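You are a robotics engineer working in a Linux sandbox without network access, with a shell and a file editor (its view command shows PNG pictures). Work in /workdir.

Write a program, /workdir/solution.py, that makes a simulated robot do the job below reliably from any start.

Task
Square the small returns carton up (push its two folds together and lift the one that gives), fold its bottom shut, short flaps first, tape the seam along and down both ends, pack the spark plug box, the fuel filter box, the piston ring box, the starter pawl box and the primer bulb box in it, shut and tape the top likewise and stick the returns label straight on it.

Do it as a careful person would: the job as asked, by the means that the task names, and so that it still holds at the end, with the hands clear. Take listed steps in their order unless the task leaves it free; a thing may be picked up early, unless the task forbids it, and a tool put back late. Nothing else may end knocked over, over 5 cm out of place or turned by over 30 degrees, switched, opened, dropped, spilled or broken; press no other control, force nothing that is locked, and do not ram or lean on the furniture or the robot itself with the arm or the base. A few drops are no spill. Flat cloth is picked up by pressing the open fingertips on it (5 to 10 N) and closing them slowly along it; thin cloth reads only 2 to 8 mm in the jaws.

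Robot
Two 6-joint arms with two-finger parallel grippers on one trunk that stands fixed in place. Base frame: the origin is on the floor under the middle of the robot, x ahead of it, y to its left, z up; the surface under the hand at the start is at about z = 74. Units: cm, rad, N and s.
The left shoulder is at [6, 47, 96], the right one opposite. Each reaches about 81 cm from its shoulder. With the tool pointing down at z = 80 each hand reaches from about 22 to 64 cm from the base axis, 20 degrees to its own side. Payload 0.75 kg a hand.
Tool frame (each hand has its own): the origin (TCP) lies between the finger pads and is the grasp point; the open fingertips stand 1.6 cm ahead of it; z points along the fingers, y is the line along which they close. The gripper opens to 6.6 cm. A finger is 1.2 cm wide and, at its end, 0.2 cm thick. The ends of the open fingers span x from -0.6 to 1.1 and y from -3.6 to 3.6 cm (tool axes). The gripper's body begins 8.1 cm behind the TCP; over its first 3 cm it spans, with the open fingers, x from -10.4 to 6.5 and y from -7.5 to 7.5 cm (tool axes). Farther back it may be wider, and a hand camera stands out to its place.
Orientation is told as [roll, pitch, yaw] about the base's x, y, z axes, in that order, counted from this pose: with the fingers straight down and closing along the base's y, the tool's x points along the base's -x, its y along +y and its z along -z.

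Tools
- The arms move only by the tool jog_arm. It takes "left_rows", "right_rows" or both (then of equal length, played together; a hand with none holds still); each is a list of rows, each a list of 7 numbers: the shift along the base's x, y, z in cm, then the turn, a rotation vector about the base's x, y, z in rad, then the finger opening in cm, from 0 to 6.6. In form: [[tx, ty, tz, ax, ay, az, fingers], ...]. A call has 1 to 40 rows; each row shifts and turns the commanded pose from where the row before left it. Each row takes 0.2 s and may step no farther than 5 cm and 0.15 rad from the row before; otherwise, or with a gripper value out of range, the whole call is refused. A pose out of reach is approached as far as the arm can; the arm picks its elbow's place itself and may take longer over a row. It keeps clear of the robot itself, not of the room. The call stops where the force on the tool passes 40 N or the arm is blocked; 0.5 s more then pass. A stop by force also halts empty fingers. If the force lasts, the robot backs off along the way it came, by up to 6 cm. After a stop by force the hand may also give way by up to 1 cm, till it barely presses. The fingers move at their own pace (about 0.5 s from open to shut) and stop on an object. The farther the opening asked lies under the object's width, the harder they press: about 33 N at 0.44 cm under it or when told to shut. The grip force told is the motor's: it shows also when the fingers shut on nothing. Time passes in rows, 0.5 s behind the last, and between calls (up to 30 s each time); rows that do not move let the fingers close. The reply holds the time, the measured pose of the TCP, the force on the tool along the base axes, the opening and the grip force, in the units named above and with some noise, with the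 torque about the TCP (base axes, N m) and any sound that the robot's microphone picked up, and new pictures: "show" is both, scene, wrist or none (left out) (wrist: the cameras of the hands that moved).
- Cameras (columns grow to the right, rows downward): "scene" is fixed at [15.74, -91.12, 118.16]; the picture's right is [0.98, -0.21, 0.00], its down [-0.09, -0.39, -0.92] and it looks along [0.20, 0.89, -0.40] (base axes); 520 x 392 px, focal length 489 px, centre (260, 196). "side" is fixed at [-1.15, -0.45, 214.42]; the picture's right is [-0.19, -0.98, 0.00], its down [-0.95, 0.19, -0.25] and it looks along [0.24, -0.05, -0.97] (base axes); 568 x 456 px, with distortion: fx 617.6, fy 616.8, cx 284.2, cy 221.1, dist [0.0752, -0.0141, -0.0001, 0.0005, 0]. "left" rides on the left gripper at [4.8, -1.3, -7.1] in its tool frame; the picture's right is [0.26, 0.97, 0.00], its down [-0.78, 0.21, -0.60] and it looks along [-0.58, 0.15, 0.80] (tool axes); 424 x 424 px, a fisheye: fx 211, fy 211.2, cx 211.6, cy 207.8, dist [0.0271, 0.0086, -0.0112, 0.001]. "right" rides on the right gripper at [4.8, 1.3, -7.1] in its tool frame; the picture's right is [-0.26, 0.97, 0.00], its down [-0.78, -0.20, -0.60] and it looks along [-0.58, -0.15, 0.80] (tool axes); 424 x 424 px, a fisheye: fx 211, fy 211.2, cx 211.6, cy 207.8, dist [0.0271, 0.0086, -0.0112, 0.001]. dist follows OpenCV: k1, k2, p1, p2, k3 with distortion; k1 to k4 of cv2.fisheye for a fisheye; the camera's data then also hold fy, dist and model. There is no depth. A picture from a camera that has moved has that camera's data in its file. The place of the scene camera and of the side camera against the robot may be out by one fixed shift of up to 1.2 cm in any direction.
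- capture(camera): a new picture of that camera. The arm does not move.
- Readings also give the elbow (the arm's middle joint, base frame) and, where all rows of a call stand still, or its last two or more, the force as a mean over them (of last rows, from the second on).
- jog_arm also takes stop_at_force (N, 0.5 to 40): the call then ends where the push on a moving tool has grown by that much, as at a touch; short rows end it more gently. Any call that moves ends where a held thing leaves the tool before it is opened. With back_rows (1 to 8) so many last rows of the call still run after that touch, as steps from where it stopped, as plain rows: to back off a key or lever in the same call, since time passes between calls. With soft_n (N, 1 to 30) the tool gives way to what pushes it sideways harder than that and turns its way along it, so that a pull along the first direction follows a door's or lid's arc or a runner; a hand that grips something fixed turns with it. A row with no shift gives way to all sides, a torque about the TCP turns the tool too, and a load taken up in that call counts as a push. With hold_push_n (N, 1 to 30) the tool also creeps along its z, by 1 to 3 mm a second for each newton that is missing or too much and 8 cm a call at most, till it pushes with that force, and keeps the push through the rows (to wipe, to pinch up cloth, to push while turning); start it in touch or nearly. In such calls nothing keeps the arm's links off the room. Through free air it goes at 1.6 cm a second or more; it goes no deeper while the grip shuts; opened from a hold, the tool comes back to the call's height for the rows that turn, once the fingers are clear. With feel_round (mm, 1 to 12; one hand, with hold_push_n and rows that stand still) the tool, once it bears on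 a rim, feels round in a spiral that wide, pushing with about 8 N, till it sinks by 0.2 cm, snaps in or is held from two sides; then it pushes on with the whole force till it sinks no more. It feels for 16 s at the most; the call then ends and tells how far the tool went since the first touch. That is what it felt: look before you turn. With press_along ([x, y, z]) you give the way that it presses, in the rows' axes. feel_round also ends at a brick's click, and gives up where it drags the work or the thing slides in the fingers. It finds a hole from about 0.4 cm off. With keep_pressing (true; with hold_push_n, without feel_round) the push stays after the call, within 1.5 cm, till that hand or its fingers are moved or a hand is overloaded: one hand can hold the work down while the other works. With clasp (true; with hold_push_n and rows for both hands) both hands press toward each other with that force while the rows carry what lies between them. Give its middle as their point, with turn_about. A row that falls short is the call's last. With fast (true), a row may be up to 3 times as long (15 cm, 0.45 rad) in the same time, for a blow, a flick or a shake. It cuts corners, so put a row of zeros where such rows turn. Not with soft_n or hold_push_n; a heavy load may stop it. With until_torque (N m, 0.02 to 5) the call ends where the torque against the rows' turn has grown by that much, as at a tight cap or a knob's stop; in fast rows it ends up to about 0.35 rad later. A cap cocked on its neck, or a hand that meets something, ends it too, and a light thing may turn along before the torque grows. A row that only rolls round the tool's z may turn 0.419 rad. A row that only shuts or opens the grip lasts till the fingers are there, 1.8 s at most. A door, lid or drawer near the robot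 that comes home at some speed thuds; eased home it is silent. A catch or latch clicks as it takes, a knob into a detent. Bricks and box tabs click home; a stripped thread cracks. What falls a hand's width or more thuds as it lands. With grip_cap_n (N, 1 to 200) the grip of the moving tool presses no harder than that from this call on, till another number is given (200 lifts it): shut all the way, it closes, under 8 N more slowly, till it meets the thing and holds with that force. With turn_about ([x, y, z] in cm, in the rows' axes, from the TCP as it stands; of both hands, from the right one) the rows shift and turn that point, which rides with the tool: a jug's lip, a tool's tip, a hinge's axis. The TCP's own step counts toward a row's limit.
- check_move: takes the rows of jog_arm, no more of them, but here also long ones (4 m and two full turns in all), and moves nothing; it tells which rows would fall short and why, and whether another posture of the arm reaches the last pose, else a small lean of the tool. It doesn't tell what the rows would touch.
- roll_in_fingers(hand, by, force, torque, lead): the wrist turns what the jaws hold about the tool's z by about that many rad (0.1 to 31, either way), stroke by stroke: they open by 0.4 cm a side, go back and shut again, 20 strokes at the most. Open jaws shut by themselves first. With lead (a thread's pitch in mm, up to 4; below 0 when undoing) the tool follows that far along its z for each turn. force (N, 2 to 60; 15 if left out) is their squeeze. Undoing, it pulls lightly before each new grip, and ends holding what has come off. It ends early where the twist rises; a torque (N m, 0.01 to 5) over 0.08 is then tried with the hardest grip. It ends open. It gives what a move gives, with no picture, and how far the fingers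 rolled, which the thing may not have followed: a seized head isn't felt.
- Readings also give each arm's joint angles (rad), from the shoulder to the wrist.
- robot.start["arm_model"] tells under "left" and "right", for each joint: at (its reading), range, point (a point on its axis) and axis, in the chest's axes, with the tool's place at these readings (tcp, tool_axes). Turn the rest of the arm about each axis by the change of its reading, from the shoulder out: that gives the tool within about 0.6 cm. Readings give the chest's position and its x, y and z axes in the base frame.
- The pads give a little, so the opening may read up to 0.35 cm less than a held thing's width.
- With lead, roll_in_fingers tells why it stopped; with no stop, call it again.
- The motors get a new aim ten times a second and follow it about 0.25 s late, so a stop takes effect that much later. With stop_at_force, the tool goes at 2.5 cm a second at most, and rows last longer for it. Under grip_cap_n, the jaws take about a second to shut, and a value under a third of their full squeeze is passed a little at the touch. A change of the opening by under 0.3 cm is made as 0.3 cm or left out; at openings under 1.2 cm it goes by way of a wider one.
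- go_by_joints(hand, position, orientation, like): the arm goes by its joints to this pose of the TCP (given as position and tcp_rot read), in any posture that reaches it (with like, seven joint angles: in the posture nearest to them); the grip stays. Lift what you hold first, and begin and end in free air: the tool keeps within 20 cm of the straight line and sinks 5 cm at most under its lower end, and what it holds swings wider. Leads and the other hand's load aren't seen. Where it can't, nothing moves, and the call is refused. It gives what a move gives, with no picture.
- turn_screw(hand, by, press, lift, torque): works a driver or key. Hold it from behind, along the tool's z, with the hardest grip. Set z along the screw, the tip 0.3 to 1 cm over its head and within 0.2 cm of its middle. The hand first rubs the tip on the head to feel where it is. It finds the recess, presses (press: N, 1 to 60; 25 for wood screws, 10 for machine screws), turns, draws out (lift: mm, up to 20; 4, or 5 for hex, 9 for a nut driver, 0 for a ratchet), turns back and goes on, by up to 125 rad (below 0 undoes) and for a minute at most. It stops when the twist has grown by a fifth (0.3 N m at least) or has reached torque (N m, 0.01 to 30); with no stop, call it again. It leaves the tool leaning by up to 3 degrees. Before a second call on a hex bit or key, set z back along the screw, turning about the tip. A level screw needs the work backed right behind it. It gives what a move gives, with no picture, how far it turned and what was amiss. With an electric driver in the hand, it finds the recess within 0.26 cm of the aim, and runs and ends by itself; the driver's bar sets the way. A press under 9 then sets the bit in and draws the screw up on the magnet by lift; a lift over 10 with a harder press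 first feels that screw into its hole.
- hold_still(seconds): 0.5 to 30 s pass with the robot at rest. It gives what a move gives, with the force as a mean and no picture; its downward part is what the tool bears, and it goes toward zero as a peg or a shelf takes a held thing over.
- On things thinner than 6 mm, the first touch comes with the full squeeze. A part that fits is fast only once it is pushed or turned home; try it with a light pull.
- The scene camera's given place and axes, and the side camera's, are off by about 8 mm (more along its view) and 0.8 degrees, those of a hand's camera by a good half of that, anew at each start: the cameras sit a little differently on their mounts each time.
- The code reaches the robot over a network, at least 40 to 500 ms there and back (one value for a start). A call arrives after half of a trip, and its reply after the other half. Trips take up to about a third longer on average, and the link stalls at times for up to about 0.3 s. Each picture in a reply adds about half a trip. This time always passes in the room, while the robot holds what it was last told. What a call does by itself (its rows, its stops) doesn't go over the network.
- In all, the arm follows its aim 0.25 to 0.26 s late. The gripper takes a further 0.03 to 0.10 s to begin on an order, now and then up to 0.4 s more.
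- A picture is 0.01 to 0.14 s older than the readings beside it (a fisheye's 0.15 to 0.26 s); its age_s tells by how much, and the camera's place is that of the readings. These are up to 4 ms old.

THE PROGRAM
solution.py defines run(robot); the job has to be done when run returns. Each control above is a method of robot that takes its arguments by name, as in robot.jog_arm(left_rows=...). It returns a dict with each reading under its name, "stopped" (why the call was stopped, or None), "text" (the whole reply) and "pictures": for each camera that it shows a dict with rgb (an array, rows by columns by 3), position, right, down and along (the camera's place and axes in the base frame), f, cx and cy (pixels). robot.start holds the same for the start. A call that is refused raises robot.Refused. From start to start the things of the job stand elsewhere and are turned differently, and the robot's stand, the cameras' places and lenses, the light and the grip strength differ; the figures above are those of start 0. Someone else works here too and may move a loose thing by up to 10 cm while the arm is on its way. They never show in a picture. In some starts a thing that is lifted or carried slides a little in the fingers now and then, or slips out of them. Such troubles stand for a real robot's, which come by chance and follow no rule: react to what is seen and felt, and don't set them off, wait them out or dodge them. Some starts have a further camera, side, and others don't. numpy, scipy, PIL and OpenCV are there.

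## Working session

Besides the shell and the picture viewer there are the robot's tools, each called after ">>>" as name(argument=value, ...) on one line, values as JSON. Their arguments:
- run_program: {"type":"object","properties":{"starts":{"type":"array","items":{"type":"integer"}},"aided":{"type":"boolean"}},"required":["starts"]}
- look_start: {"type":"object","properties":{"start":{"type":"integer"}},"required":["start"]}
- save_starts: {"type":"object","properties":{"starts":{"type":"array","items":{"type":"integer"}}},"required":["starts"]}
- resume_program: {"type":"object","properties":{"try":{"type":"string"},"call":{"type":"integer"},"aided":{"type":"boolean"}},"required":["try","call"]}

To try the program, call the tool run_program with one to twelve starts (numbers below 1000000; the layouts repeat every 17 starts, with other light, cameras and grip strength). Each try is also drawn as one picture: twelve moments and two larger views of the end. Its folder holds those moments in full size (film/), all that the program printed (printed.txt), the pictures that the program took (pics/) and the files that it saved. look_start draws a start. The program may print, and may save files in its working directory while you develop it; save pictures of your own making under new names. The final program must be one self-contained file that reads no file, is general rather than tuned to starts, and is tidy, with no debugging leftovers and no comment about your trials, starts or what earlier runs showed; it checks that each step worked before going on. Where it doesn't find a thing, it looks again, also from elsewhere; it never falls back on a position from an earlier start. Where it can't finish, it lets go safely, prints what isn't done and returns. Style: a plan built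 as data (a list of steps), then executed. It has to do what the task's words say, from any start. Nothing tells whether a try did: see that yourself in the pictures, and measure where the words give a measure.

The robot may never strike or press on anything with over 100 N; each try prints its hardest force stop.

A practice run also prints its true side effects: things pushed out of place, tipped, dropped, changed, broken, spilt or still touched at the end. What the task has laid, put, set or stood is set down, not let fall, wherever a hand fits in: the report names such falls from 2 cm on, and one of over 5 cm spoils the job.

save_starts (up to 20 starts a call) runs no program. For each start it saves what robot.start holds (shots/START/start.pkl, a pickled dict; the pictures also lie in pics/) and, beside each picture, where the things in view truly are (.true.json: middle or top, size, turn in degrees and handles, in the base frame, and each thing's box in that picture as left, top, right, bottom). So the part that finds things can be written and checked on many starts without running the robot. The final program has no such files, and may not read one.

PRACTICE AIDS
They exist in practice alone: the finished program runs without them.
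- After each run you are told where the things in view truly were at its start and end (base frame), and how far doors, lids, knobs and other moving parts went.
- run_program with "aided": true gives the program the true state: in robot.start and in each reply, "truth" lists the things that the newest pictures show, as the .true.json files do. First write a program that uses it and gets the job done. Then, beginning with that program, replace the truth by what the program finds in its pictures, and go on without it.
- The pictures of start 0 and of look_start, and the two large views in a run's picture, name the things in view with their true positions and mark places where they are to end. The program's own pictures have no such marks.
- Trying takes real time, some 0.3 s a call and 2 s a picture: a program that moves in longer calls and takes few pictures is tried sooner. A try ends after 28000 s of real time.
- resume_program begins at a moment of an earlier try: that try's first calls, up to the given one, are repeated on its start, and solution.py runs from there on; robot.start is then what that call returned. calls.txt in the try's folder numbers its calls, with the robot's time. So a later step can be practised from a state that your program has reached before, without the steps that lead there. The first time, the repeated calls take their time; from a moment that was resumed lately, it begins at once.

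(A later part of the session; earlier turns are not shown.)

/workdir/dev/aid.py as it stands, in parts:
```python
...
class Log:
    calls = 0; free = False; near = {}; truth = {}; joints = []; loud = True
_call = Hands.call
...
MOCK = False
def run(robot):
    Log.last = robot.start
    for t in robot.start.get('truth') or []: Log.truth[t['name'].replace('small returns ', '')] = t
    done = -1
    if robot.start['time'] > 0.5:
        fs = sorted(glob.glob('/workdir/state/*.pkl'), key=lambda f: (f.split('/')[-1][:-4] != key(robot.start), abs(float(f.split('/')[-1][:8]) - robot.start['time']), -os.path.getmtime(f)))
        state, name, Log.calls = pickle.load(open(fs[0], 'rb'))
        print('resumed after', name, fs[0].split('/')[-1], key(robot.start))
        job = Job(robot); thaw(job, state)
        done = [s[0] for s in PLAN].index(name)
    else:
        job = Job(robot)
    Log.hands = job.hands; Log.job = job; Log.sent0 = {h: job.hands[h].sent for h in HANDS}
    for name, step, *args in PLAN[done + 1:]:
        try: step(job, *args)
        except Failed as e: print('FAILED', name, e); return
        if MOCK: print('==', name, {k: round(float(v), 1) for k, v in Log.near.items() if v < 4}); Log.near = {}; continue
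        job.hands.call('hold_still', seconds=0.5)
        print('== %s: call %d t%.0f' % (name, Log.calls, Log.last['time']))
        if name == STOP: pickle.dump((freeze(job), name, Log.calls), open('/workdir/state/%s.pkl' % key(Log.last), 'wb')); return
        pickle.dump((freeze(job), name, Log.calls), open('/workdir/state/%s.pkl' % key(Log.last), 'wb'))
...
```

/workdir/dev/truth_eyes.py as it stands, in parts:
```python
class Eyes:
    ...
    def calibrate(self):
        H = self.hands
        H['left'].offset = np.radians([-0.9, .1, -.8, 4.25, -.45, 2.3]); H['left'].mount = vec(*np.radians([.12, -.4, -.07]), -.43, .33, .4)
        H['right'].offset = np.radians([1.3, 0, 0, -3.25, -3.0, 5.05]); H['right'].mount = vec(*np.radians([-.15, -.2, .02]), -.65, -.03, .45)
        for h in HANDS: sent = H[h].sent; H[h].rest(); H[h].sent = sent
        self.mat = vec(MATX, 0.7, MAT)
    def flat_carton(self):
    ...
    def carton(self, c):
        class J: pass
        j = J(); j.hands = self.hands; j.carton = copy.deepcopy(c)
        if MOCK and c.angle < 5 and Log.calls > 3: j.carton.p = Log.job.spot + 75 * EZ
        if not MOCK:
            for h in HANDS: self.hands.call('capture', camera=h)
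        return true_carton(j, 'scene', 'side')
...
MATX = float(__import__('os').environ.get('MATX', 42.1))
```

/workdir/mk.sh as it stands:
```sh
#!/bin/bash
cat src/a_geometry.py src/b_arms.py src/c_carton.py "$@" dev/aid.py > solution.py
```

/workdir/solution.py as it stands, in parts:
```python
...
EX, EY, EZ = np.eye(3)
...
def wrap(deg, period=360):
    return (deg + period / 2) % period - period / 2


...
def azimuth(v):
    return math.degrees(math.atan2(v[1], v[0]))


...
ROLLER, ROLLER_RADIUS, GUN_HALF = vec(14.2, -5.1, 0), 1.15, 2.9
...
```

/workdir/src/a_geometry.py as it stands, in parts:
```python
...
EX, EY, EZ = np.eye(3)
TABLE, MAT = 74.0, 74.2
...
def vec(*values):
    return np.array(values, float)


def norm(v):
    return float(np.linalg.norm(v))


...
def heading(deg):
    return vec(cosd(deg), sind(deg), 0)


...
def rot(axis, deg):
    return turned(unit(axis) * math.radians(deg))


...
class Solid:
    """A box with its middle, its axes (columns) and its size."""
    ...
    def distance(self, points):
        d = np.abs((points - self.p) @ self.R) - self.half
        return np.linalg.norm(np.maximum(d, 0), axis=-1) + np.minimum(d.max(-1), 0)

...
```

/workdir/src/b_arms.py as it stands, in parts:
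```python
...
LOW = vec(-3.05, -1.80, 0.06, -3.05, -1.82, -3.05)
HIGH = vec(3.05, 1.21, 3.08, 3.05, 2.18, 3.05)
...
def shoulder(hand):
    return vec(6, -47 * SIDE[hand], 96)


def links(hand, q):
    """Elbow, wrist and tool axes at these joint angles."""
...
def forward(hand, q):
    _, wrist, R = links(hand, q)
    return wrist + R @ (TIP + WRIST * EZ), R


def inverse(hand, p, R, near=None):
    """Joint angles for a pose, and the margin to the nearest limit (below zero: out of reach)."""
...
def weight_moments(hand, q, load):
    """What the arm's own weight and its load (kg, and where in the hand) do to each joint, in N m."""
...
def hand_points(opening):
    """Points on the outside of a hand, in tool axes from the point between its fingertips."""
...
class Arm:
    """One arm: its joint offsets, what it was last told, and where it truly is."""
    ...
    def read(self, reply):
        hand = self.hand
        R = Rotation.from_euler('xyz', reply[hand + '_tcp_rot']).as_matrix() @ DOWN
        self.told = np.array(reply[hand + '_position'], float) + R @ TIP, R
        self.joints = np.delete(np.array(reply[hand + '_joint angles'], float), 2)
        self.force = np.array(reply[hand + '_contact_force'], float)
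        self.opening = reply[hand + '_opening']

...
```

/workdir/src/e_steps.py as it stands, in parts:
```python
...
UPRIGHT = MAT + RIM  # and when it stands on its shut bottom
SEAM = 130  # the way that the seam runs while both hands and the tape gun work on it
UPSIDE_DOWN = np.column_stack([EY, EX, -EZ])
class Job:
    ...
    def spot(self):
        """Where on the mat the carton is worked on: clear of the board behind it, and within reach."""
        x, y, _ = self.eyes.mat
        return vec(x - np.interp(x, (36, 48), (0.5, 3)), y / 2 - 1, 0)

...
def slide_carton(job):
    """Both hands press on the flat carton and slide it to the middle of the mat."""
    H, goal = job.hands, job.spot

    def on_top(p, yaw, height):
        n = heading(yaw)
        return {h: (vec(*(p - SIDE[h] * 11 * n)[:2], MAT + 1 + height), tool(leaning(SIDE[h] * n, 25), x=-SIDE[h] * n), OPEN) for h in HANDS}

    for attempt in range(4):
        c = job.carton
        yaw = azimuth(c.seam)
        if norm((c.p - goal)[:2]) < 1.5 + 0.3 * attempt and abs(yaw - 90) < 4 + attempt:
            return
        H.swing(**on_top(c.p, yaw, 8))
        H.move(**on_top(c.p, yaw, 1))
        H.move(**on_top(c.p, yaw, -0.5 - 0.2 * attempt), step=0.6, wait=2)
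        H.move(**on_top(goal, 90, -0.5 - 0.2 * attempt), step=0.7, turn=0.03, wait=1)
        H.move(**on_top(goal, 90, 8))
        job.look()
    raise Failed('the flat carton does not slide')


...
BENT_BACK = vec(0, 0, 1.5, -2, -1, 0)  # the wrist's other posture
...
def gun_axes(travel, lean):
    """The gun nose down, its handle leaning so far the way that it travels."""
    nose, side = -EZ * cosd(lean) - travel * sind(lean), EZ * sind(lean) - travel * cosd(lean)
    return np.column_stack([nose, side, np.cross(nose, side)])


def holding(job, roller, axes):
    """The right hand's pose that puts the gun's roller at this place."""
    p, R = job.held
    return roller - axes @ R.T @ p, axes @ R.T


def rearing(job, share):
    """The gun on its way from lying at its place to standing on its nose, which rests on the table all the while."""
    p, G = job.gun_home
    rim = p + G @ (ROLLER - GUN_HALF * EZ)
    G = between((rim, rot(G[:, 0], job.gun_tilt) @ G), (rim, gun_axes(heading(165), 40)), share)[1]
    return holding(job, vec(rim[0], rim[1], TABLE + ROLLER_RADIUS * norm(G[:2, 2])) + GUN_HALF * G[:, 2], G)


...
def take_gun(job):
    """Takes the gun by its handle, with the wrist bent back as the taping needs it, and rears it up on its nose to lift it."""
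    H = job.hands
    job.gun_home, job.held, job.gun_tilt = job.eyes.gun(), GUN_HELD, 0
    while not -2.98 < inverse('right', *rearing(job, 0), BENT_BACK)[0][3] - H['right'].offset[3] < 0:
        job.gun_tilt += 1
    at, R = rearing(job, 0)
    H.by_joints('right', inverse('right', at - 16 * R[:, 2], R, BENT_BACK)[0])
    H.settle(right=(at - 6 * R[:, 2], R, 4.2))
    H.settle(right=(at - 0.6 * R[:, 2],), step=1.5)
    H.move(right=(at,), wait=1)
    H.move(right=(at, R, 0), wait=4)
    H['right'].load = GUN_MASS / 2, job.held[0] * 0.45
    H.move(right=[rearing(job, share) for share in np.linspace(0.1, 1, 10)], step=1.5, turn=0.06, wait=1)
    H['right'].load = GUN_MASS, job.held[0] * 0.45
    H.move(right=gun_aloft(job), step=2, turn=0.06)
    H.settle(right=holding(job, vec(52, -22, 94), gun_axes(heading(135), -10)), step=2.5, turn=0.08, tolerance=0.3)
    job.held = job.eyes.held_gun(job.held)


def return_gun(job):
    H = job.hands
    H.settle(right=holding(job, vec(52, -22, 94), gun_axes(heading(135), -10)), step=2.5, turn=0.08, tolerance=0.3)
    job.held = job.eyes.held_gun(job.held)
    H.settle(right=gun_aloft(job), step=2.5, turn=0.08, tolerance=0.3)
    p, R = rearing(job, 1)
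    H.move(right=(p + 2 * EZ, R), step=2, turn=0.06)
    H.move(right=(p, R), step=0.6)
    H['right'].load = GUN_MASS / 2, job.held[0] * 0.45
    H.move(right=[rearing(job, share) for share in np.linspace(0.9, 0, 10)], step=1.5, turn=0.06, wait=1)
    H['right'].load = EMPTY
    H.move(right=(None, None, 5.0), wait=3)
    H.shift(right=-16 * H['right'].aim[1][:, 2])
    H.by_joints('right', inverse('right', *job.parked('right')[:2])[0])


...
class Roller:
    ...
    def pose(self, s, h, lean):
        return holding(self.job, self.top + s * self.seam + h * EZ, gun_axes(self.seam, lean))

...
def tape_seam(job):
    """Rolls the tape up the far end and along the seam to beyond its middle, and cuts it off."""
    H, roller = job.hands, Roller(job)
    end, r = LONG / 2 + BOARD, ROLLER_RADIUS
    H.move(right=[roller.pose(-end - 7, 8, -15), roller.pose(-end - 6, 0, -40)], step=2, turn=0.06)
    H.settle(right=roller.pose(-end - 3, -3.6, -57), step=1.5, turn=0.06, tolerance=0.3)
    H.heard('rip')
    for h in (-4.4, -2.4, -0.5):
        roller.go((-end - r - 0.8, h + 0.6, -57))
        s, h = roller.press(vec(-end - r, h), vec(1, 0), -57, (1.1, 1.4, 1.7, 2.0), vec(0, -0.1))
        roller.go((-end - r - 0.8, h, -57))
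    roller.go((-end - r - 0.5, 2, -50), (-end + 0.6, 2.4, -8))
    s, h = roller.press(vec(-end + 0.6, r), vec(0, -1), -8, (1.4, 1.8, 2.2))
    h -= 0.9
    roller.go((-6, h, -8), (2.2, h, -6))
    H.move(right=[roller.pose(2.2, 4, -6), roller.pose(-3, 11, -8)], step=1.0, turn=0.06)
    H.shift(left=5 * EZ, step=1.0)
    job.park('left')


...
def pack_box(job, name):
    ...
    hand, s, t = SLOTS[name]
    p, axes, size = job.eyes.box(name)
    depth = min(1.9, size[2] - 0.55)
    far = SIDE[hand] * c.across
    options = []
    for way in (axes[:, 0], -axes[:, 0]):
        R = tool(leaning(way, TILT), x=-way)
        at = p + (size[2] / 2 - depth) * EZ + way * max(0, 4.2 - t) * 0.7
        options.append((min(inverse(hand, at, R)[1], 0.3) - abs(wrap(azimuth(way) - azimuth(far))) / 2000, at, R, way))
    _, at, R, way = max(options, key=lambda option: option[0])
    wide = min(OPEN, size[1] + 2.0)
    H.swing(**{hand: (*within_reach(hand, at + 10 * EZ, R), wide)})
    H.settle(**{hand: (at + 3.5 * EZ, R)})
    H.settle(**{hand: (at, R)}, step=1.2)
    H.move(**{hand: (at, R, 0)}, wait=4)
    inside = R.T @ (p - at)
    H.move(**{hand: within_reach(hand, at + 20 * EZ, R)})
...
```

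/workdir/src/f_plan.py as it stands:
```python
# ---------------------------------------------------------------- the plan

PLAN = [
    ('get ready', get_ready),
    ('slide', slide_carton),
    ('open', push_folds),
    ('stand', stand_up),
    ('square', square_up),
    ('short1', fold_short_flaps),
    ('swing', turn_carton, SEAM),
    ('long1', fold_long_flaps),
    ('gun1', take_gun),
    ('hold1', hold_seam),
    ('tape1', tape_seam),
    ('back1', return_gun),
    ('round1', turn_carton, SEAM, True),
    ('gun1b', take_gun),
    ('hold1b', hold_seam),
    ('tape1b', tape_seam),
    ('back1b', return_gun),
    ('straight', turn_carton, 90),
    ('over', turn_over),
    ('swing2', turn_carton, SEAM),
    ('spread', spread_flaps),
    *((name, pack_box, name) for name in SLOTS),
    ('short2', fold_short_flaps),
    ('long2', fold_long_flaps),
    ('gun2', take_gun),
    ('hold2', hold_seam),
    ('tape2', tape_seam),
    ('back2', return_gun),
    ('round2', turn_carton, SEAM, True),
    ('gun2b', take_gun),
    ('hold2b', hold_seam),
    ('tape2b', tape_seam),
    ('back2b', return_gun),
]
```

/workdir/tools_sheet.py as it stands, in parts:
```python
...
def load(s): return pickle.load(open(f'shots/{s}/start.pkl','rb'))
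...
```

```bash
cd /workdir && cat >> dev/aid.py <<'E'
_row_to = Arm.row_to
def row_to(self, q, grip):
    if MOCK:
        def low(k, v): Log.near[k] = min(Log.near.get(k, 99), v)
        h = self.hand; p, R = forward(h, q); e, w, _ = links(h, q); mat = Log.job.eyes.mat
        pts = p + hand_points(grip) @ R.T
        low('pitch', 10 * abs(q[4])); low('lim', 10 * min((q - LOW).min(), (HIGH - q).min())); low('reach', 60.3 - norm(w - shoulder(h)))
        low('sh', 14 - weight_moments(h, q, self.load)[1])
        back = pts[hand_points(grip)[:, 2] < -6]
        B = rot(EY, 30)
        for n, s in (('plat', Solid(vec(-13, 0, 63.3), np.eye(3), (60, 160, 40))), ('table', Solid(mat + vec(21, 0, -10.2), np.eye(3), (80, 200, 20))),
                     ('board', Solid(mat + vec(18, 0, 0) + 15 * B[:, 2], B, (0.5, 42, 30))), ('feeder', Solid(mat + vec(15, 33, 3.6), np.eye(3), (14, 14, 7.5)))):
            low(n, min(s.distance(back).min(), s.distance(np.array([e, (e + w) / 2, w])).min() - 3))
        if self.load[0] == 0 and not (h == 'right' and q[4] < 0): low('gun', Solid(mat + vec(11.5, -31.5, 2.7), rot(EZ, 10), (30.7, 12.5, 5.8)).distance(back).min())
        o = Log.hands['left' if h == 'right' else 'right']; op = o.aim[0] + hand_points(o.grip)[::2] @ o.aim[1].T
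        low('hands', np.linalg.norm(pts[::2, None] - op, axis=-1).min())
    return _row_to(self, q, grip)
Arm.row_to = row_to
E
sed -i "s/{k: round(float(v), 1) for k, v in Log.near.items() if v < 4})/' '.join('%s%.1f' % kv for kv in Log.near.items() if kv[1] < 2))/" dev/aid.py
python - <<'E'
s=open('/workdir/src/e_steps.py').read()
s=s.replace("return vec(x - np.interp(x, (36, 48), (0.5, 3)), y / 2 - 1, 0)","return vec(x - np.interp(x, (36, 48), (0.5, 5)), y / 2 - 1, 0)")
s=s.replace("H, goal = job.hands, job.spot\n","H, goal = job.hands, vec(max(job.spot[0], job.eyes.mat[0] - 3), job.eyes.mat[1] - 1, 0)\n")
s=s.replace("SEAM = 130","SEAM = 118")
s=s.replace("""    while not -2.98 < inverse('right', *rearing(job, 0), BENT_BACK)[0][3] - H['right'].offset[3] < 0:
        job.gun_tilt += 1
    at, R = rearing(job, 0)
""","""    at, R = rearing(job, 0)
    while not all(-2.98 < inverse('right', at - back * R[:, 2], R, BENT_BACK)[0][3] - H['right'].offset[3] < 0 for back in (0, 6, 14)):
        job.gun_tilt += 1
        at, R = rearing(job, 0)
""").replace("at - 16 * R[:, 2], R, BENT","at - 14 * R[:, 2], R, BENT").replace("-16 * H['right'].aim[1]","-14 * H['right'].aim[1]")
s=s.replace("[roller.pose(2.2, 4, -6), roller.pose(-3, 11, -8)]","[roller.pose(2.2, 4, -6), roller.pose(-9, 6, -8)]")
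s=s.replace("holding(job, vec(52, -22, 94), gun_axes(heading(135), -10))","holding(job, vec(50, -24, 94), gun_axes(heading(125), -10))")
open('/workdir/src/e_steps.py','w').write(s)
s=open('/workdir/dev/truth_eyes.py').read()
s=s.replace("Log.job.spot + 75 * EZ","vec(max(Log.job.spot[0], MATX - 3), self.mat[1] - 1, 75)").replace("vec(MATX, 0.7, MAT)","vec(MATX, float(__import__('os').environ.get('MATY', 0.7)), MAT)")
open('/workdir/dev/truth_eyes.py','w').write(s)
E
cat > dry.sh <<'E'
for m in "36.5 -2" "36.5 7" "48.5 -2" "48.5 7"; do set -- $m; echo "--- $m"; MATX=$1 MATY=$2 python mock.py - 2>&1 | grep -vE '^#|^WARN' | cut -c1-150 | awk '/^==/{if (NF>2 && $2 !~ /b$/) {$1=""; printf "%s;", $0}; next} {print "\n" $0}'; echo; done
E
./mk.sh dev/truth_eyes.py src/e_steps.py src/f_plan.py; sh dry.sh
```

```text
--- 36.5 -2
 get ready; open table1.9 feeder1.6 gun-1.5; stand gun-0.6; square lim0.9 reach1.8 plat1.2 board0.2; long1 reach1.8; gun1 lim0.3; back1 lim0.3; over feeder0.9 gun-1.8; spread reach1.8; piston ring box pitch1.3; starter pawl box pitch0.7 lim0.5; primer bulb box gun0.7; fuel filter box lim1.7 reach1.8 feeder-0.8; spark plug box pitch1.2 lim1.3 reach1.8; long2 lim1.6 reach1.8; gun2 lim0.3; hold2 pitch1.7; tape2 pitch2.0; back2 lim0.3; round2 lim1.0;
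--- 36.5 7
 get ready; slide gun-0.0; open table1.9 feeder1.6 gun-1.5; stand gun-0.6; square lim0.9 reach1.8 plat0.2; long1 reach1.8; gun1 lim0.3; back1 lim0.2; round1 pitch1.9; over gun-2.7; spread reach1.8; piston ring box pitch1.3; starter pawl box pitch0.7 lim0.5; primer bulb box gun0.9; fuel filter box feeder-0.7; spark plug box pitch1.2 reach1.8; short2 pitch1.8; long2 lim1.6 reach1.8; gun2 lim0.3; hold2 pitch1.4; tape2 pitch1.6; back2 lim0.2; round2 lim1.1;
--- 48.5 -2
 get ready; open table1.9 gun-1.5; stand gun-0.6; square lim0.9 reach1.8; short1 reach1.8; long1 reach1.8; gun1 lim0.2; back1 lim0.2; round1 lim2.0 reach1.8; over gun-0.1; spread reach1.8; piston ring box pitch1.3; starter pawl box pitch0.7 lim0.5; primer bulb box gun0.7;
FAILED fuel filter box the left hand cannot get there

--- 48.5 7
 get ready; slide gun-0.0; open table1.9 gun-1.5; stand gun-0.6; square lim0.9 reach1.8; long1 reach1.8; gun1 lim0.2; back1 lim0.1 sh1.9; round1 reach1.8; over gun-2.7; spread reach1.8; piston ring box pitch1.3 lim0.9 reach1.8; starter pawl box pitch0.7 lim0.5; primer bulb box lim0.9 reach1.6 gun0.9; fuel filter box lim0.8 reach1.4; spark plug box pitch1.2 lim0.2 reach0.8; long2 lim1.7 reach1.8; gun2 lim0.2; back2 lim0.1 sh1.9;
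```

```bash
cd /workdir && python - <<'E'
s=open('src/e_steps.py').read()
s=s.replace("""        x, y, _ = self.eyes.mat
        return vec(x - np.interp(x, (36, 48), (0.5, 5)), y / 2 - 1, 0)""","""        x = self.eyes.mat[0]
        return vec(x - np.interp(x, (36, 48), (0.5, 5.5)), 2.5, 0)""")
s=s.replace("SEAM = 118","SEAM = 122")
s=s.replace("""    rim = p + G @ (ROLLER - GUN_HALF * EZ)
""","""    rim = p + G @ (ROLLER - GUN_HALF * EZ)
    rim = rim - share * max(0, rim[0] - 66) * EX
""")
s=s.replace("""        options.append((min(inverse(hand, at, R)[1], 0.3) - abs(wrap(azimuth(way) - azimuth(far))) / 2000, at, R, way))""",
"""        solved = [inverse(hand, at + up * EZ, R) for up in (0, 4, 10)]
        options.append((min(min(margin, q[4] - 0.15, 0.3) for q, margin in solved) - abs(wrap(azimuth(way) - azimuth(far))) / 2000, at, R, way))""")
open('src/e_steps.py','w').write(s)
s=open('dev/aid.py').read()
s=s.replace("low('gun', Solid(mat + vec(11.5, -31.5, 2.7), rot(EZ, 10), (30.7, 12.5, 5.8)).distance(back).min())","""
            g = (back - mat - vec(12, -31.5, 2.7)) @ rot(EZ, 10)
            low('gun', min(Solid((-9.3, -1.7, 0), np.eye(3), (12, 2.2, 3.4)).distance(g).min(), np.maximum(np.hypot(g[:, 0] - 2.9, g[:, 1] - 0.7) - 5.5, g[:, 2] - 2.9).min()))""")
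open('dev/aid.py','w').write(s)
E
./mk.sh dev/truth_eyes.py src/e_steps.py src/f_plan.py; sh dry.sh; sed -i 's/    calls = 0; free = False; near = {}; truth = {}; joints = \[\]; loud = True/    calls = 0; free = False; near = {}; truth = {}; joints = []; loud = True/' solution.py
```

```text
--- 36.5 -2
 get ready; open table1.9 feeder1.6; square lim0.9 reach1.8 plat0.2 board-0.0; long1 reach1.8; gun1 lim0.3; back1 lim0.3; round1 pitch1.9; over feeder0.9; spread reach1.8; piston ring box pitch1.3; starter pawl box pitch0.7 lim0.5; primer bulb box gun0.7; fuel filter box feeder-0.8; spark plug box lim0.2 reach1.8; short2 pitch1.9; long2 lim1.6 reach1.8; gun2 lim0.3; hold2 pitch1.0; tape2 pitch1.3; back2 lim0.3; round2 lim1.1 feeder0.5;
--- 36.5 7
 get ready; slide gun1.9; open table1.9 feeder1.6; stand gun0.7; square lim0.9 reach1.8 plat0.2; long1 reach1.8; gun1 lim0.3; back1 lim0.2; round1 pitch1.9; over gun0.7; spread reach1.8; piston ring box pitch1.3; starter pawl box pitch0.7 lim0.5; primer bulb box; fuel filter box feeder-0.7; spark plug box lim0.2 reach1.8; short2 pitch1.9; long2 lim1.6 reach1.8; gun2 lim0.3; hold2 pitch1.0; tape2 pitch1.3; back2 lim0.2; round2 lim1.1;
--- 48.5 -2
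 get ready; open table1.9; square lim0.9 reach1.8; long1 reach1.8; gun1 lim0.2; back1 lim0.2; round1 reach1.8; spread reach1.8; piston ring box pitch1.3 lim1.2; starter pawl box pitch0.7 lim0.5; primer bulb box lim1.2; fuel filter box lim1.2 reach1.8; spark plug box lim0.2 reach1.4; short2 reach1.8; long2 lim1.6 reach1.8; gun2 lim0.2; back2 lim0.2; round2 feeder0.9;
--- 48.5 7
 get ready; slide gun1.9; open table1.9; stand gun1.3; square lim0.9 reach1.8; long1 reach1.8; gun1 lim0.2; back1 lim0.1; round1 reach1.8; spread reach1.8; piston ring box pitch1.3 lim1.2; starter pawl box pitch0.7 lim0.5; primer bulb box lim1.2; fuel filter box lim1.2 reach1.8; spark plug box lim0.2 reach1.4; short2 reach1.8; long2 lim1.6 reach1.8; gun2 lim0.2; back2 lim0.1;
```

```bash
cd /workdir && ls && wc -l src/* dev/* && cat mk.sh dry.sh && cat src/a_geometry.py src/b_arms.py
```

```text
__pycache__
dev
dry.sh
mk.sh
mock.py
mont.py
pics
runs
shots
solution.py
src
start0
state
t1.py
t10.py
t11.py
t12.py
t13.py
t14.py
t15.py
t16.py
t17.py
t18.py
t2.py
t20.py
t21.py
t22.py
t23.py
t24.py
t25.py
t3.py
t4.py
t5.py
t6.py
t7.py
t8.py
t9.py
tools_sheet.py
view
zoom.py
   103 src/a_geometry.py
   291 src/b_arms.py
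    85 src/c_carton.py
   503 src/e_steps.py
    37 src/f_plan.py
   157 dev/aid.py
   107 dev/base.py
    29 dev/e1.py
    29 dev/e2.py
    32 dev/e3.py
    42 dev/e4.py
    14 dev/e5.py
    22 dev/e6.py
   513 dev/e_steps_nearwall.py
    46 dev/g1.py
    87 dev/g2.py
   146 dev/m1.py
    24 dev/m2.py
    78 dev/matfit.py
   185 dev/motion0.py
    33 dev/truth_eyes.py
    50 dev/util.py
    15 dev/vt.py
    18 dev/x1.py
     8 dev/x2.py
  2654 total
#!/bin/bash
cat src/a_geometry.py src/b_arms.py src/c_carton.py "$@" dev/aid.py > solution.py
for m in "36.5 -2" "36.5 7" "48.5 -2" "48.5 7"; do set -- $m; echo "--- $m"; MATX=$1 MATY=$2 python mock.py - 2>&1 | grep -vE '^#|^WARN' | cut -c1-150 | awk '/^==/{if (NF>2 && $2 !~ /b$/) {$1=""; printf "%s;", $0}; next} {print "\n" $0}'; echo; done
import copy
import math
import re

import cv2
import numpy as np
from scipy.optimize import least_squares, minimize
from scipy.spatial.transform import Rotation

# ---------------------------------------------------------------- geometry

EX, EY, EZ = np.eye(3)
TABLE, MAT = 74.0, 74.2


class Failed(Exception):
    """A step could not be done."""


class Stopped(Failed):
    """The robot broke a move off."""


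def vec(*values):
    return np.array(values, float)


def norm(v):
    return float(np.linalg.norm(v))


def unit(v):
    return np.asarray(v, float) / norm(v)


def sind(deg):
    return math.sin(math.radians(deg))


def cosd(deg):
    return math.cos(math.radians(deg))


def wrap(deg, period=360):
    return (deg + period / 2) % period - period / 2


def heading(deg):
    return vec(cosd(deg), sind(deg), 0)


def azimuth(v):
    return math.degrees(math.atan2(v[1], v[0]))


def turned(rotvec):
    return Rotation.from_rotvec(rotvec).as_matrix()


def rot(axis, deg):
    return turned(unit(axis) * math.radians(deg))


def rotvec(R):
    return Rotation.from_matrix(R).as_rotvec()


def tool(z, x=None, y=None):
    """Tool axes with the fingers along z and its x (camera side) or y (closing line) as near as can be to the one given."""
    z = unit(z)
    y = np.cross(z, x) if y is None else np.asarray(y, float)
    y = unit(y - z * (y @ z))
    return np.column_stack([np.cross(y, z), y, z])


def leaning(toward, deg):
    """The direction that points down and by so many degrees toward a level direction."""
    return -EZ * cosd(deg) + toward * sind(deg)


def between(a, b, t):
    return a[0] + (b[0] - a[0]) * t, turned(rotvec(b[1] @ a[1].T) * t) @ a[1]


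class Solid:
    """A box with its middle, its axes (columns) and its size."""

    def __init__(self, middle, axes, size):
        self.p, self.R, self.half = np.asarray(middle, float), np.asarray(axes, float), np.asarray(size, float) / 2

    def distance(self, points):
        d = np.abs((points - self.p) @ self.R) - self.half
        return np.linalg.norm(np.maximum(d, 0), axis=-1) + np.minimum(d.max(-1), 0)

    def hides(self, eye, points, short=0.3):
        """Which of the points lie behind this box as seen from the eye."""
        o, d = (eye - self.p) @ self.R, (points - eye) @ self.R
        d = np.where(np.abs(d) < 1e-9, 1e-9, d)
        a, b = (-self.half - o) / d, (self.half - o) / d
        enter, leave = np.minimum(a, b).max(-1), np.maximum(a, b).min(-1)
        return (enter < leave) & (leave > 0) & (enter < 1 - short / np.linalg.norm(d, axis=-1))


# ---------------------------------------------------------------- arms

HANDS = ('left', 'right')
SIDE = {'left': -1, 'right': 1}
OPEN = 6.6
UPPER, BEND, FORE, WRIST = math.hypot(30, 6), math.atan2(6, 30), 30.0, 20.0
LOW = vec(-3.05, -1.80, 0.06, -3.05, -1.82, -3.05)
HIGH = vec(3.05, 1.21, 3.08, 3.05, 2.18, 3.05)
FRICTION = np.radians([0.16, 0.48, 0.11, 0.17, 0.25, 0.14])  # how far each joint trails its aim
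LOADED = np.radians([0, 0.082, 0.082, 0, 0, 0])  # and how much farther for each N m on it
SAG = np.radians([0, 0.188, 0.094, 0.5, 0.4, 0.9])  # how far each N m bends it
STRAIGHT = 0.13  # rad: a wrist bent by less counts as straight
TIP = vec(0.3, 0, 1.6)  # the point between the fingertips, from the TCP: every pose below is that of this point
DOWN = np.diag([-1.0, 1.0, -1.0])
EMPTY = 0.0, np.zeros(3)


def about_z(a):
    c, s = math.cos(a), math.sin(a)
    return np.array([[c, -s, 0], [s, c, 0], [0, 0, 1.0]])


def about_y(a):
    c, s = math.cos(a), math.sin(a)
    return np.array([[c, 0, s], [0, 1.0, 0], [-s, 0, c]])


def shoulder(hand):
    return vec(6, -47 * SIDE[hand], 96)


def links(hand, q):
    """Elbow, wrist and tool axes at these joint angles."""
    s = SIDE[hand]
    waist = about_z(s * q[0])
    elbow = shoulder(hand) + UPPER * (waist @ about_y(q[1] + BEND))[:, 2]
    fore = waist @ about_y(q[1] + q[2])
    return elbow, elbow + FORE * fore[:, 2], fore @ about_z(s * q[3]) @ about_y(q[4]) @ about_z(s * q[5])


def forward(hand, q):
    _, wrist, R = links(hand, q)
    return wrist + R @ (TIP + WRIST * EZ), R


def inverse(hand, p, R, near=None):
    """Joint angles for a pose, and the margin to the nearest limit (below zero: out of reach)."""
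    s = SIDE[hand]
    w = p - R @ (TIP + WRIST * EZ) - shoulder(hand)
    spare = (UPPER + FORE - 0.6 - norm(w)) / 10
    d = min(max(norm(w), 5), UPPER + FORE - 0.3)
    waist = math.atan2(w[1], w[0])
    lean = math.atan2(math.hypot(w[0], w[1]), w[2])
    upper = lean - math.acos((UPPER ** 2 + d * d - FORE ** 2) / (2 * UPPER * d)) - BEND
    fore = lean + math.acos((FORE ** 2 + d * d - UPPER ** 2) / (2 * FORE * d))
    M = (about_z(waist) @ about_y(fore)).T @ R
    pitch = math.acos(np.clip(M[2, 2], -1, 1))
    roll, spin = s * math.atan2(M[1, 2], M[0, 2]), s * math.atan2(M[2, 1], -M[2, 0])
    q = vec(s * waist, upper, fore - upper, roll, pitch, spin)
    if near is not None:
        flipped = vec(*q[:3], wrap(roll + math.pi, math.tau), -pitch, wrap(spin + math.pi, math.tau))
        q = min(q, flipped, key=lambda o: np.abs(o - near).sum())
    return q, min(spare, (q - LOW).min(), (HIGH - q).min())


def within_reach(hand, p, R):
    """The pose, with the tool leaned away from its shoulder as far as the arm's length asks."""
    for _ in range(20):
        w = p - R @ (TIP + WRIST * EZ) - shoulder(hand)
        if norm(w) < 58.5:
            break
        R = turned(unit(np.cross(R[:, 2], w)) * (norm(w) - 58.45) / 22) @ R
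    return p, R


def weight_moments(hand, q, load):
    """What the arm's own weight and its load (kg, and where in the hand) do to each joint, in N m."""
    s, top = SIDE[hand], shoulder(hand)
    elbow, wrist, R = links(hand, q)
    level = about_z(s * q[0])[:, 1]
    fore = (wrist - elbow) / FORE
    axes = (s * EZ, level, level, s * fore, rot(fore, s * math.degrees(q[3])) @ level, s * R[:, 2])
    masses = ((0.8, (top + elbow) / 2, 2), (0.85, (elbow + wrist) / 2, 3), (0.9, wrist + R @ vec(-1.5, 0, 9), 6),
              (load[0], wrist + R @ (TIP + WRIST * EZ + load[1]), 6))
    return vec(*(sum(np.cross(at - pivot, -0.098 * mass * EZ) @ axis for mass, at, last in masses if j < last)
                 for j, (pivot, axis) in enumerate(zip((top, top, elbow, elbow, wrist, wrist), axes))))


def hand_points(opening):
    """Points on the outside of a hand, in tool axes from the point between its fingertips."""
    points = []
    for back in (0, 0.7, 1.5, 2.5, 3.5, 4.5, 5.5, 7.3, 9.2):
        half, thick = min(0.6 + 0.37 * back, 3.2), min(0.2 + 0.39 * back, 2.3)
        points += [(x * half, s * (opening / 2 + y * thick), -back) for x in (-1, 0, 1) for y in (0, 1) for s in (-1, 1)]
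    points += [(x * (3.0 - 0.12 * abs(y)) - 0.3, y, z) for x in (-1, 0, 1) for y in np.linspace(-7.7, 7.7, 9) for z in (-9.4, -12.5)]
    points += [(x, y, z) for x, z in ((4, -8.6), (5.4, -8.1), (6.3, -9.3), (5.2, -10.6)) for y in (-2.2, 0, 2.2)]
    points += [(x, y, z) for x, z in ((-5.5, -13), (-7, -12), (-8.6, -11.2), (-10.2, -11.6), (-11.2, -13.8), (-7.5, -16)) for y in (-2.3, 0, 2.3)]
    points += [(x, y, z) for x in (-3, 2.6) for y in (-2.8, 2.8) for z in (-15, -18, -21.6, -24)]
    return np.array(points, float)


def clearance(pose, opening, solids, skip=0):
    """Least distance from a hand at this pose to the solids, leaving out so many cm of the fingers' ends."""
    points = hand_points(opening)
    points = pose[0] + points[-points[:, 2] >= skip] @ pose[1].T
    return min((s.distance(points).min() for s in solids), default=99.0)


class Arm:
    """One arm: its joint offsets, what it was last told, and where it truly is."""

    def __init__(self, hand, reply):
        self.hand = hand
        self.offset = np.zeros(6)
        self.mount = np.zeros(6)
        self.bias = np.zeros(6)
        self.lead = np.zeros(6)
        self.load = EMPTY
        self.grip = OPEN
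        self.read(reply)
        self.rest()
        self.sent = forward(hand, self.joints - SAG * weight_moments(hand, self.joints, EMPTY))

    def read(self, reply):
        hand = self.hand
        R = Rotation.from_euler('xyz', reply[hand + '_tcp_rot']).as_matrix() @ DOWN
        self.told = np.array(reply[hand + '_position'], float) + R @ TIP, R
        self.joints = np.delete(np.array(reply[hand + '_joint angles'], float), 2)
        self.force = np.array(reply[hand + '_contact_force'], float)
        self.opening = reply[hand + '_opening']

    @property
    def pose(self):
        (p, R), (a, A), (b, B) = self.told, forward(self.hand, self.joints), forward(self.hand, self.joints + self.offset)
        return p + b - a, B @ A.T @ R

    @property
    def error(self):
        return self.pose[0] - self.aim[0]

    def rest(self):
        """Take the arm's aim to be where it is, as the robot does after a stop."""
        self.sent, self.aim, self.q = self.told, self.pose, self.joints + self.offset
        self.driven = self.q - self.bias

    def learn(self):
        """In free air, what is left between the aim and the hand is allowed for from now on."""
        self.bias = self.bias + np.clip(self.joints + self.offset - self.q, -0.03, 0.03)

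    def command(self, q):
        """The joint angles to ask for in order to get these true ones, with friction and sag allowed for."""
        self.aim, self.q = forward(self.hand, q), q
        driven, moments = q - self.bias, weight_moments(self.hand, q, self.load)
        band = 0.92 * (FRICTION + LOADED * np.abs(moments))
        self.lead, self.driven = np.clip(self.lead + 12 * (driven - self.driven), -band, band), driven
        return np.clip(driven - self.offset + self.lead - SAG * moments, LOW, HIGH)

    def row_to(self, q, grip):
        """The row that takes the hand to these true joint angles, and whether it gets there."""
        self.grip = grip
        p, R = forward(self.hand, self.command(q))
        tcp = self.sent[0] - self.sent[1] @ TIP
        shift, turn = p - R @ TIP - tcp, rotvec(R @ self.sent[1].T)
        share = min(1, 4.9 / (norm(shift) + 1e-9), 0.148 / (norm(turn) + 1e-9))
        R = turned(turn * share) @ self.sent[1]
        self.sent = tcp + shift * share + R @ TIP, R
        return [round(float(v), 5) for v in (*shift * share, *turn * share, grip)], share == 1


class Hands:
    """Moves both arms along true poses."""

    def __init__(self, robot):
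        self.robot = robot
        self.arms = {hand: Arm(hand, robot.start) for hand in HANDS}
        self.sounds = []

    def __getitem__(self, hand):
        return self.arms[hand]

    def call(self, name, **arguments):
        reply = getattr(self.robot, name)(**arguments)
        if 'left_tcp_rot' in reply:
            for arm in self.arms.values():
                arm.read(reply)
        self.sounds += [word for line in re.findall('heard: (.*)', reply['text']) for word in re.findall('[a-z]+', line)]
        return reply

    def heard(self, sound):
        """How often this sound has been heard since it was last asked for."""
        heard, self.sounds = self.sounds.count(sound), [other for other in self.sounds if other != sound]
        return heard

    def play(self, tracks, wait=0):
        """Runs tracks: for each hand a list of joint angles, each with an opening."""
        rows, before = [], {hand: self[hand].q for hand in tracks}
        for k in range(max(map(len, tracks.values()))):
            goal = {hand: track[min(k, len(track) - 1)] for hand, track in tracks.items()}
            n = max(self.rows_between(hand, before[hand], q, 4.4, 0.13) for hand, (q, _) in goal.items())
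            rows += [{hand: (before[hand] + (q - before[hand]) * (i + 1) / n, grip) for hand, (q, grip) in goal.items()} for i in range(n)]
            before = {hand: q for hand, (q, _) in goal.items()}
        rows += rows[-1:] * wait
        while rows:
            straight = lambda row: [hand for hand, (q, _) in row.items() if abs(q[4] - self[hand].offset[4]) < STRAIGHT]
            if straight(rows[0]):
                # With a straight wrist a pose does not tell its joints apart, so that stretch is done by the joints.
                while len(rows) > 1 and straight(rows[0]):
                    rows.pop(0)
                for hand, (q, _) in rows[0].items():
                    self.by_joints(hand, q)
            part = {hand + '_rows': [] for hand in tracks}
            for _ in range(40):
                steps = {hand: self[hand].row_to(*rows[0][hand]) for hand in tracks}
                for hand, (row, _) in steps.items():
                    part[hand + '_rows'].append(row)
                if all(there for _, there in steps.values()):
                    rows.pop(0)
                if not rows or straight(rows[0]):
                    break
            reply = self.call('jog_arm', show='none', **part)
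            astray = [hand for hand in tracks if np.abs(self[hand].joints + self[hand].offset - self[hand].q).max() > 0.5]
            if reply['stopped'] or astray or 'out of reach' in reply['text']:
                for hand in HANDS:
                    self.by_joints(hand, self[hand].joints + self[hand].offset if hand in tracks else self[hand].q)
                raise Stopped(reply['stopped'] or 'the arm fell short')

    def by_joints(self, hand, q):
        """The robot's own move by its joints, which may change the arm's posture."""
        joints = self[hand].command(q)
        p, R = self[hand].sent = forward(hand, joints)
        self.call('go_by_joints', hand=hand, position=(p - R @ TIP).tolist(), orientation=Rotation.from_matrix(R @ DOWN).as_euler('xyz').tolist(),
                  like=np.insert(joints, 2, 0).tolist())

    @staticmethod
    def rows_between(hand, a, b, step, turn):
        poses = [forward(hand, a + (b - a) * t) for t in np.linspace(0, 1, 5)]
        longest = max(max(norm(u[0] - v[0]) / step, norm(rotvec(u[1] @ v[1].T)) / turn) for u, v in zip(poses, poses[1:]))
        return max(1, math.ceil(max(4 * longest, np.abs(b - a).max() / 0.25) - 1e-6))

    def move(self, step=3.0, turn=0.11, wait=0, **paths):
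        """Straight lines through the waypoints (position, axes, opening) of each hand; what is left out stays."""
        paths = {hand: path if isinstance(path, list) else [path] for hand, path in paths.items()}
        at = {hand: (*self[hand].aim, self[hand].grip) for hand in paths}
        q = {hand: self[hand].q for hand in paths}
        tracks = {hand: [] for hand in paths}
        for k in range(max(map(len, paths.values()))):
            to = {}
            for hand, path in paths.items():
                point = (*path[min(k, len(path) - 1)], None, None, None)
                to[hand] = tuple(old if new is None else new for old, new in zip(at[hand], point))
            n = max(1, *(math.ceil(max(norm(to[h][0] - at[h][0]) / step, norm(rotvec(to[h][1] @ at[h][1].T)) / turn) - 1e-6) for h in paths))
            for hand in paths:
                for i in range(n):
                    q[hand] = self.solve(hand, between(at[hand], to[hand], (i + 1) / n), q[hand])
                    tracks[hand].append((q[hand], to[hand][2]))
            at = to
        self.play(tracks, wait)

    def follow(self, poses, **options):
        """Both hands through a list of waypoints, each of which names the hands."""
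        self.move(**{hand: [pose[hand] for pose in poses] for hand in poses[0]}, **options)

    def shift(self, step=3.0, **shifts):
        self.move(step=step, **{hand: (self[hand].aim[0] + shift,) for hand, shift in shifts.items()})

    def solve(self, hand, pose, near):
        q, margin = inverse(hand, *pose, near)
        if margin < -0.15 or np.abs(q - near).max() > 2.0:
            raise Failed('the %s hand cannot get there' % hand)
        return q

    def swing(self, **goals):
        """A move through free air, evenly in all joints."""
        tracks = {hand: [(inverse(hand, *goal[:2])[0], goal[2] if len(goal) > 2 else self[hand].grip)] for hand, goal in goals.items()}
        self.play(tracks, 1)
        for hand in goals:
            self[hand].learn()

    def settle(self, tolerance=0.15, **goals):
        """A move that ends in free air, with what the soft joints leave over taken out."""
        hands = [hand for hand in HANDS if hand in goals]
        self.move(wait=1, **goals)
        for _ in range(3):
            hands = [hand for hand in hands if norm(self[hand].error) > tolerance]
            if not hands:
                break
            for hand in hands:
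                self[hand].learn()
            self.move(wait=1, **{hand: () for hand in hands})
```

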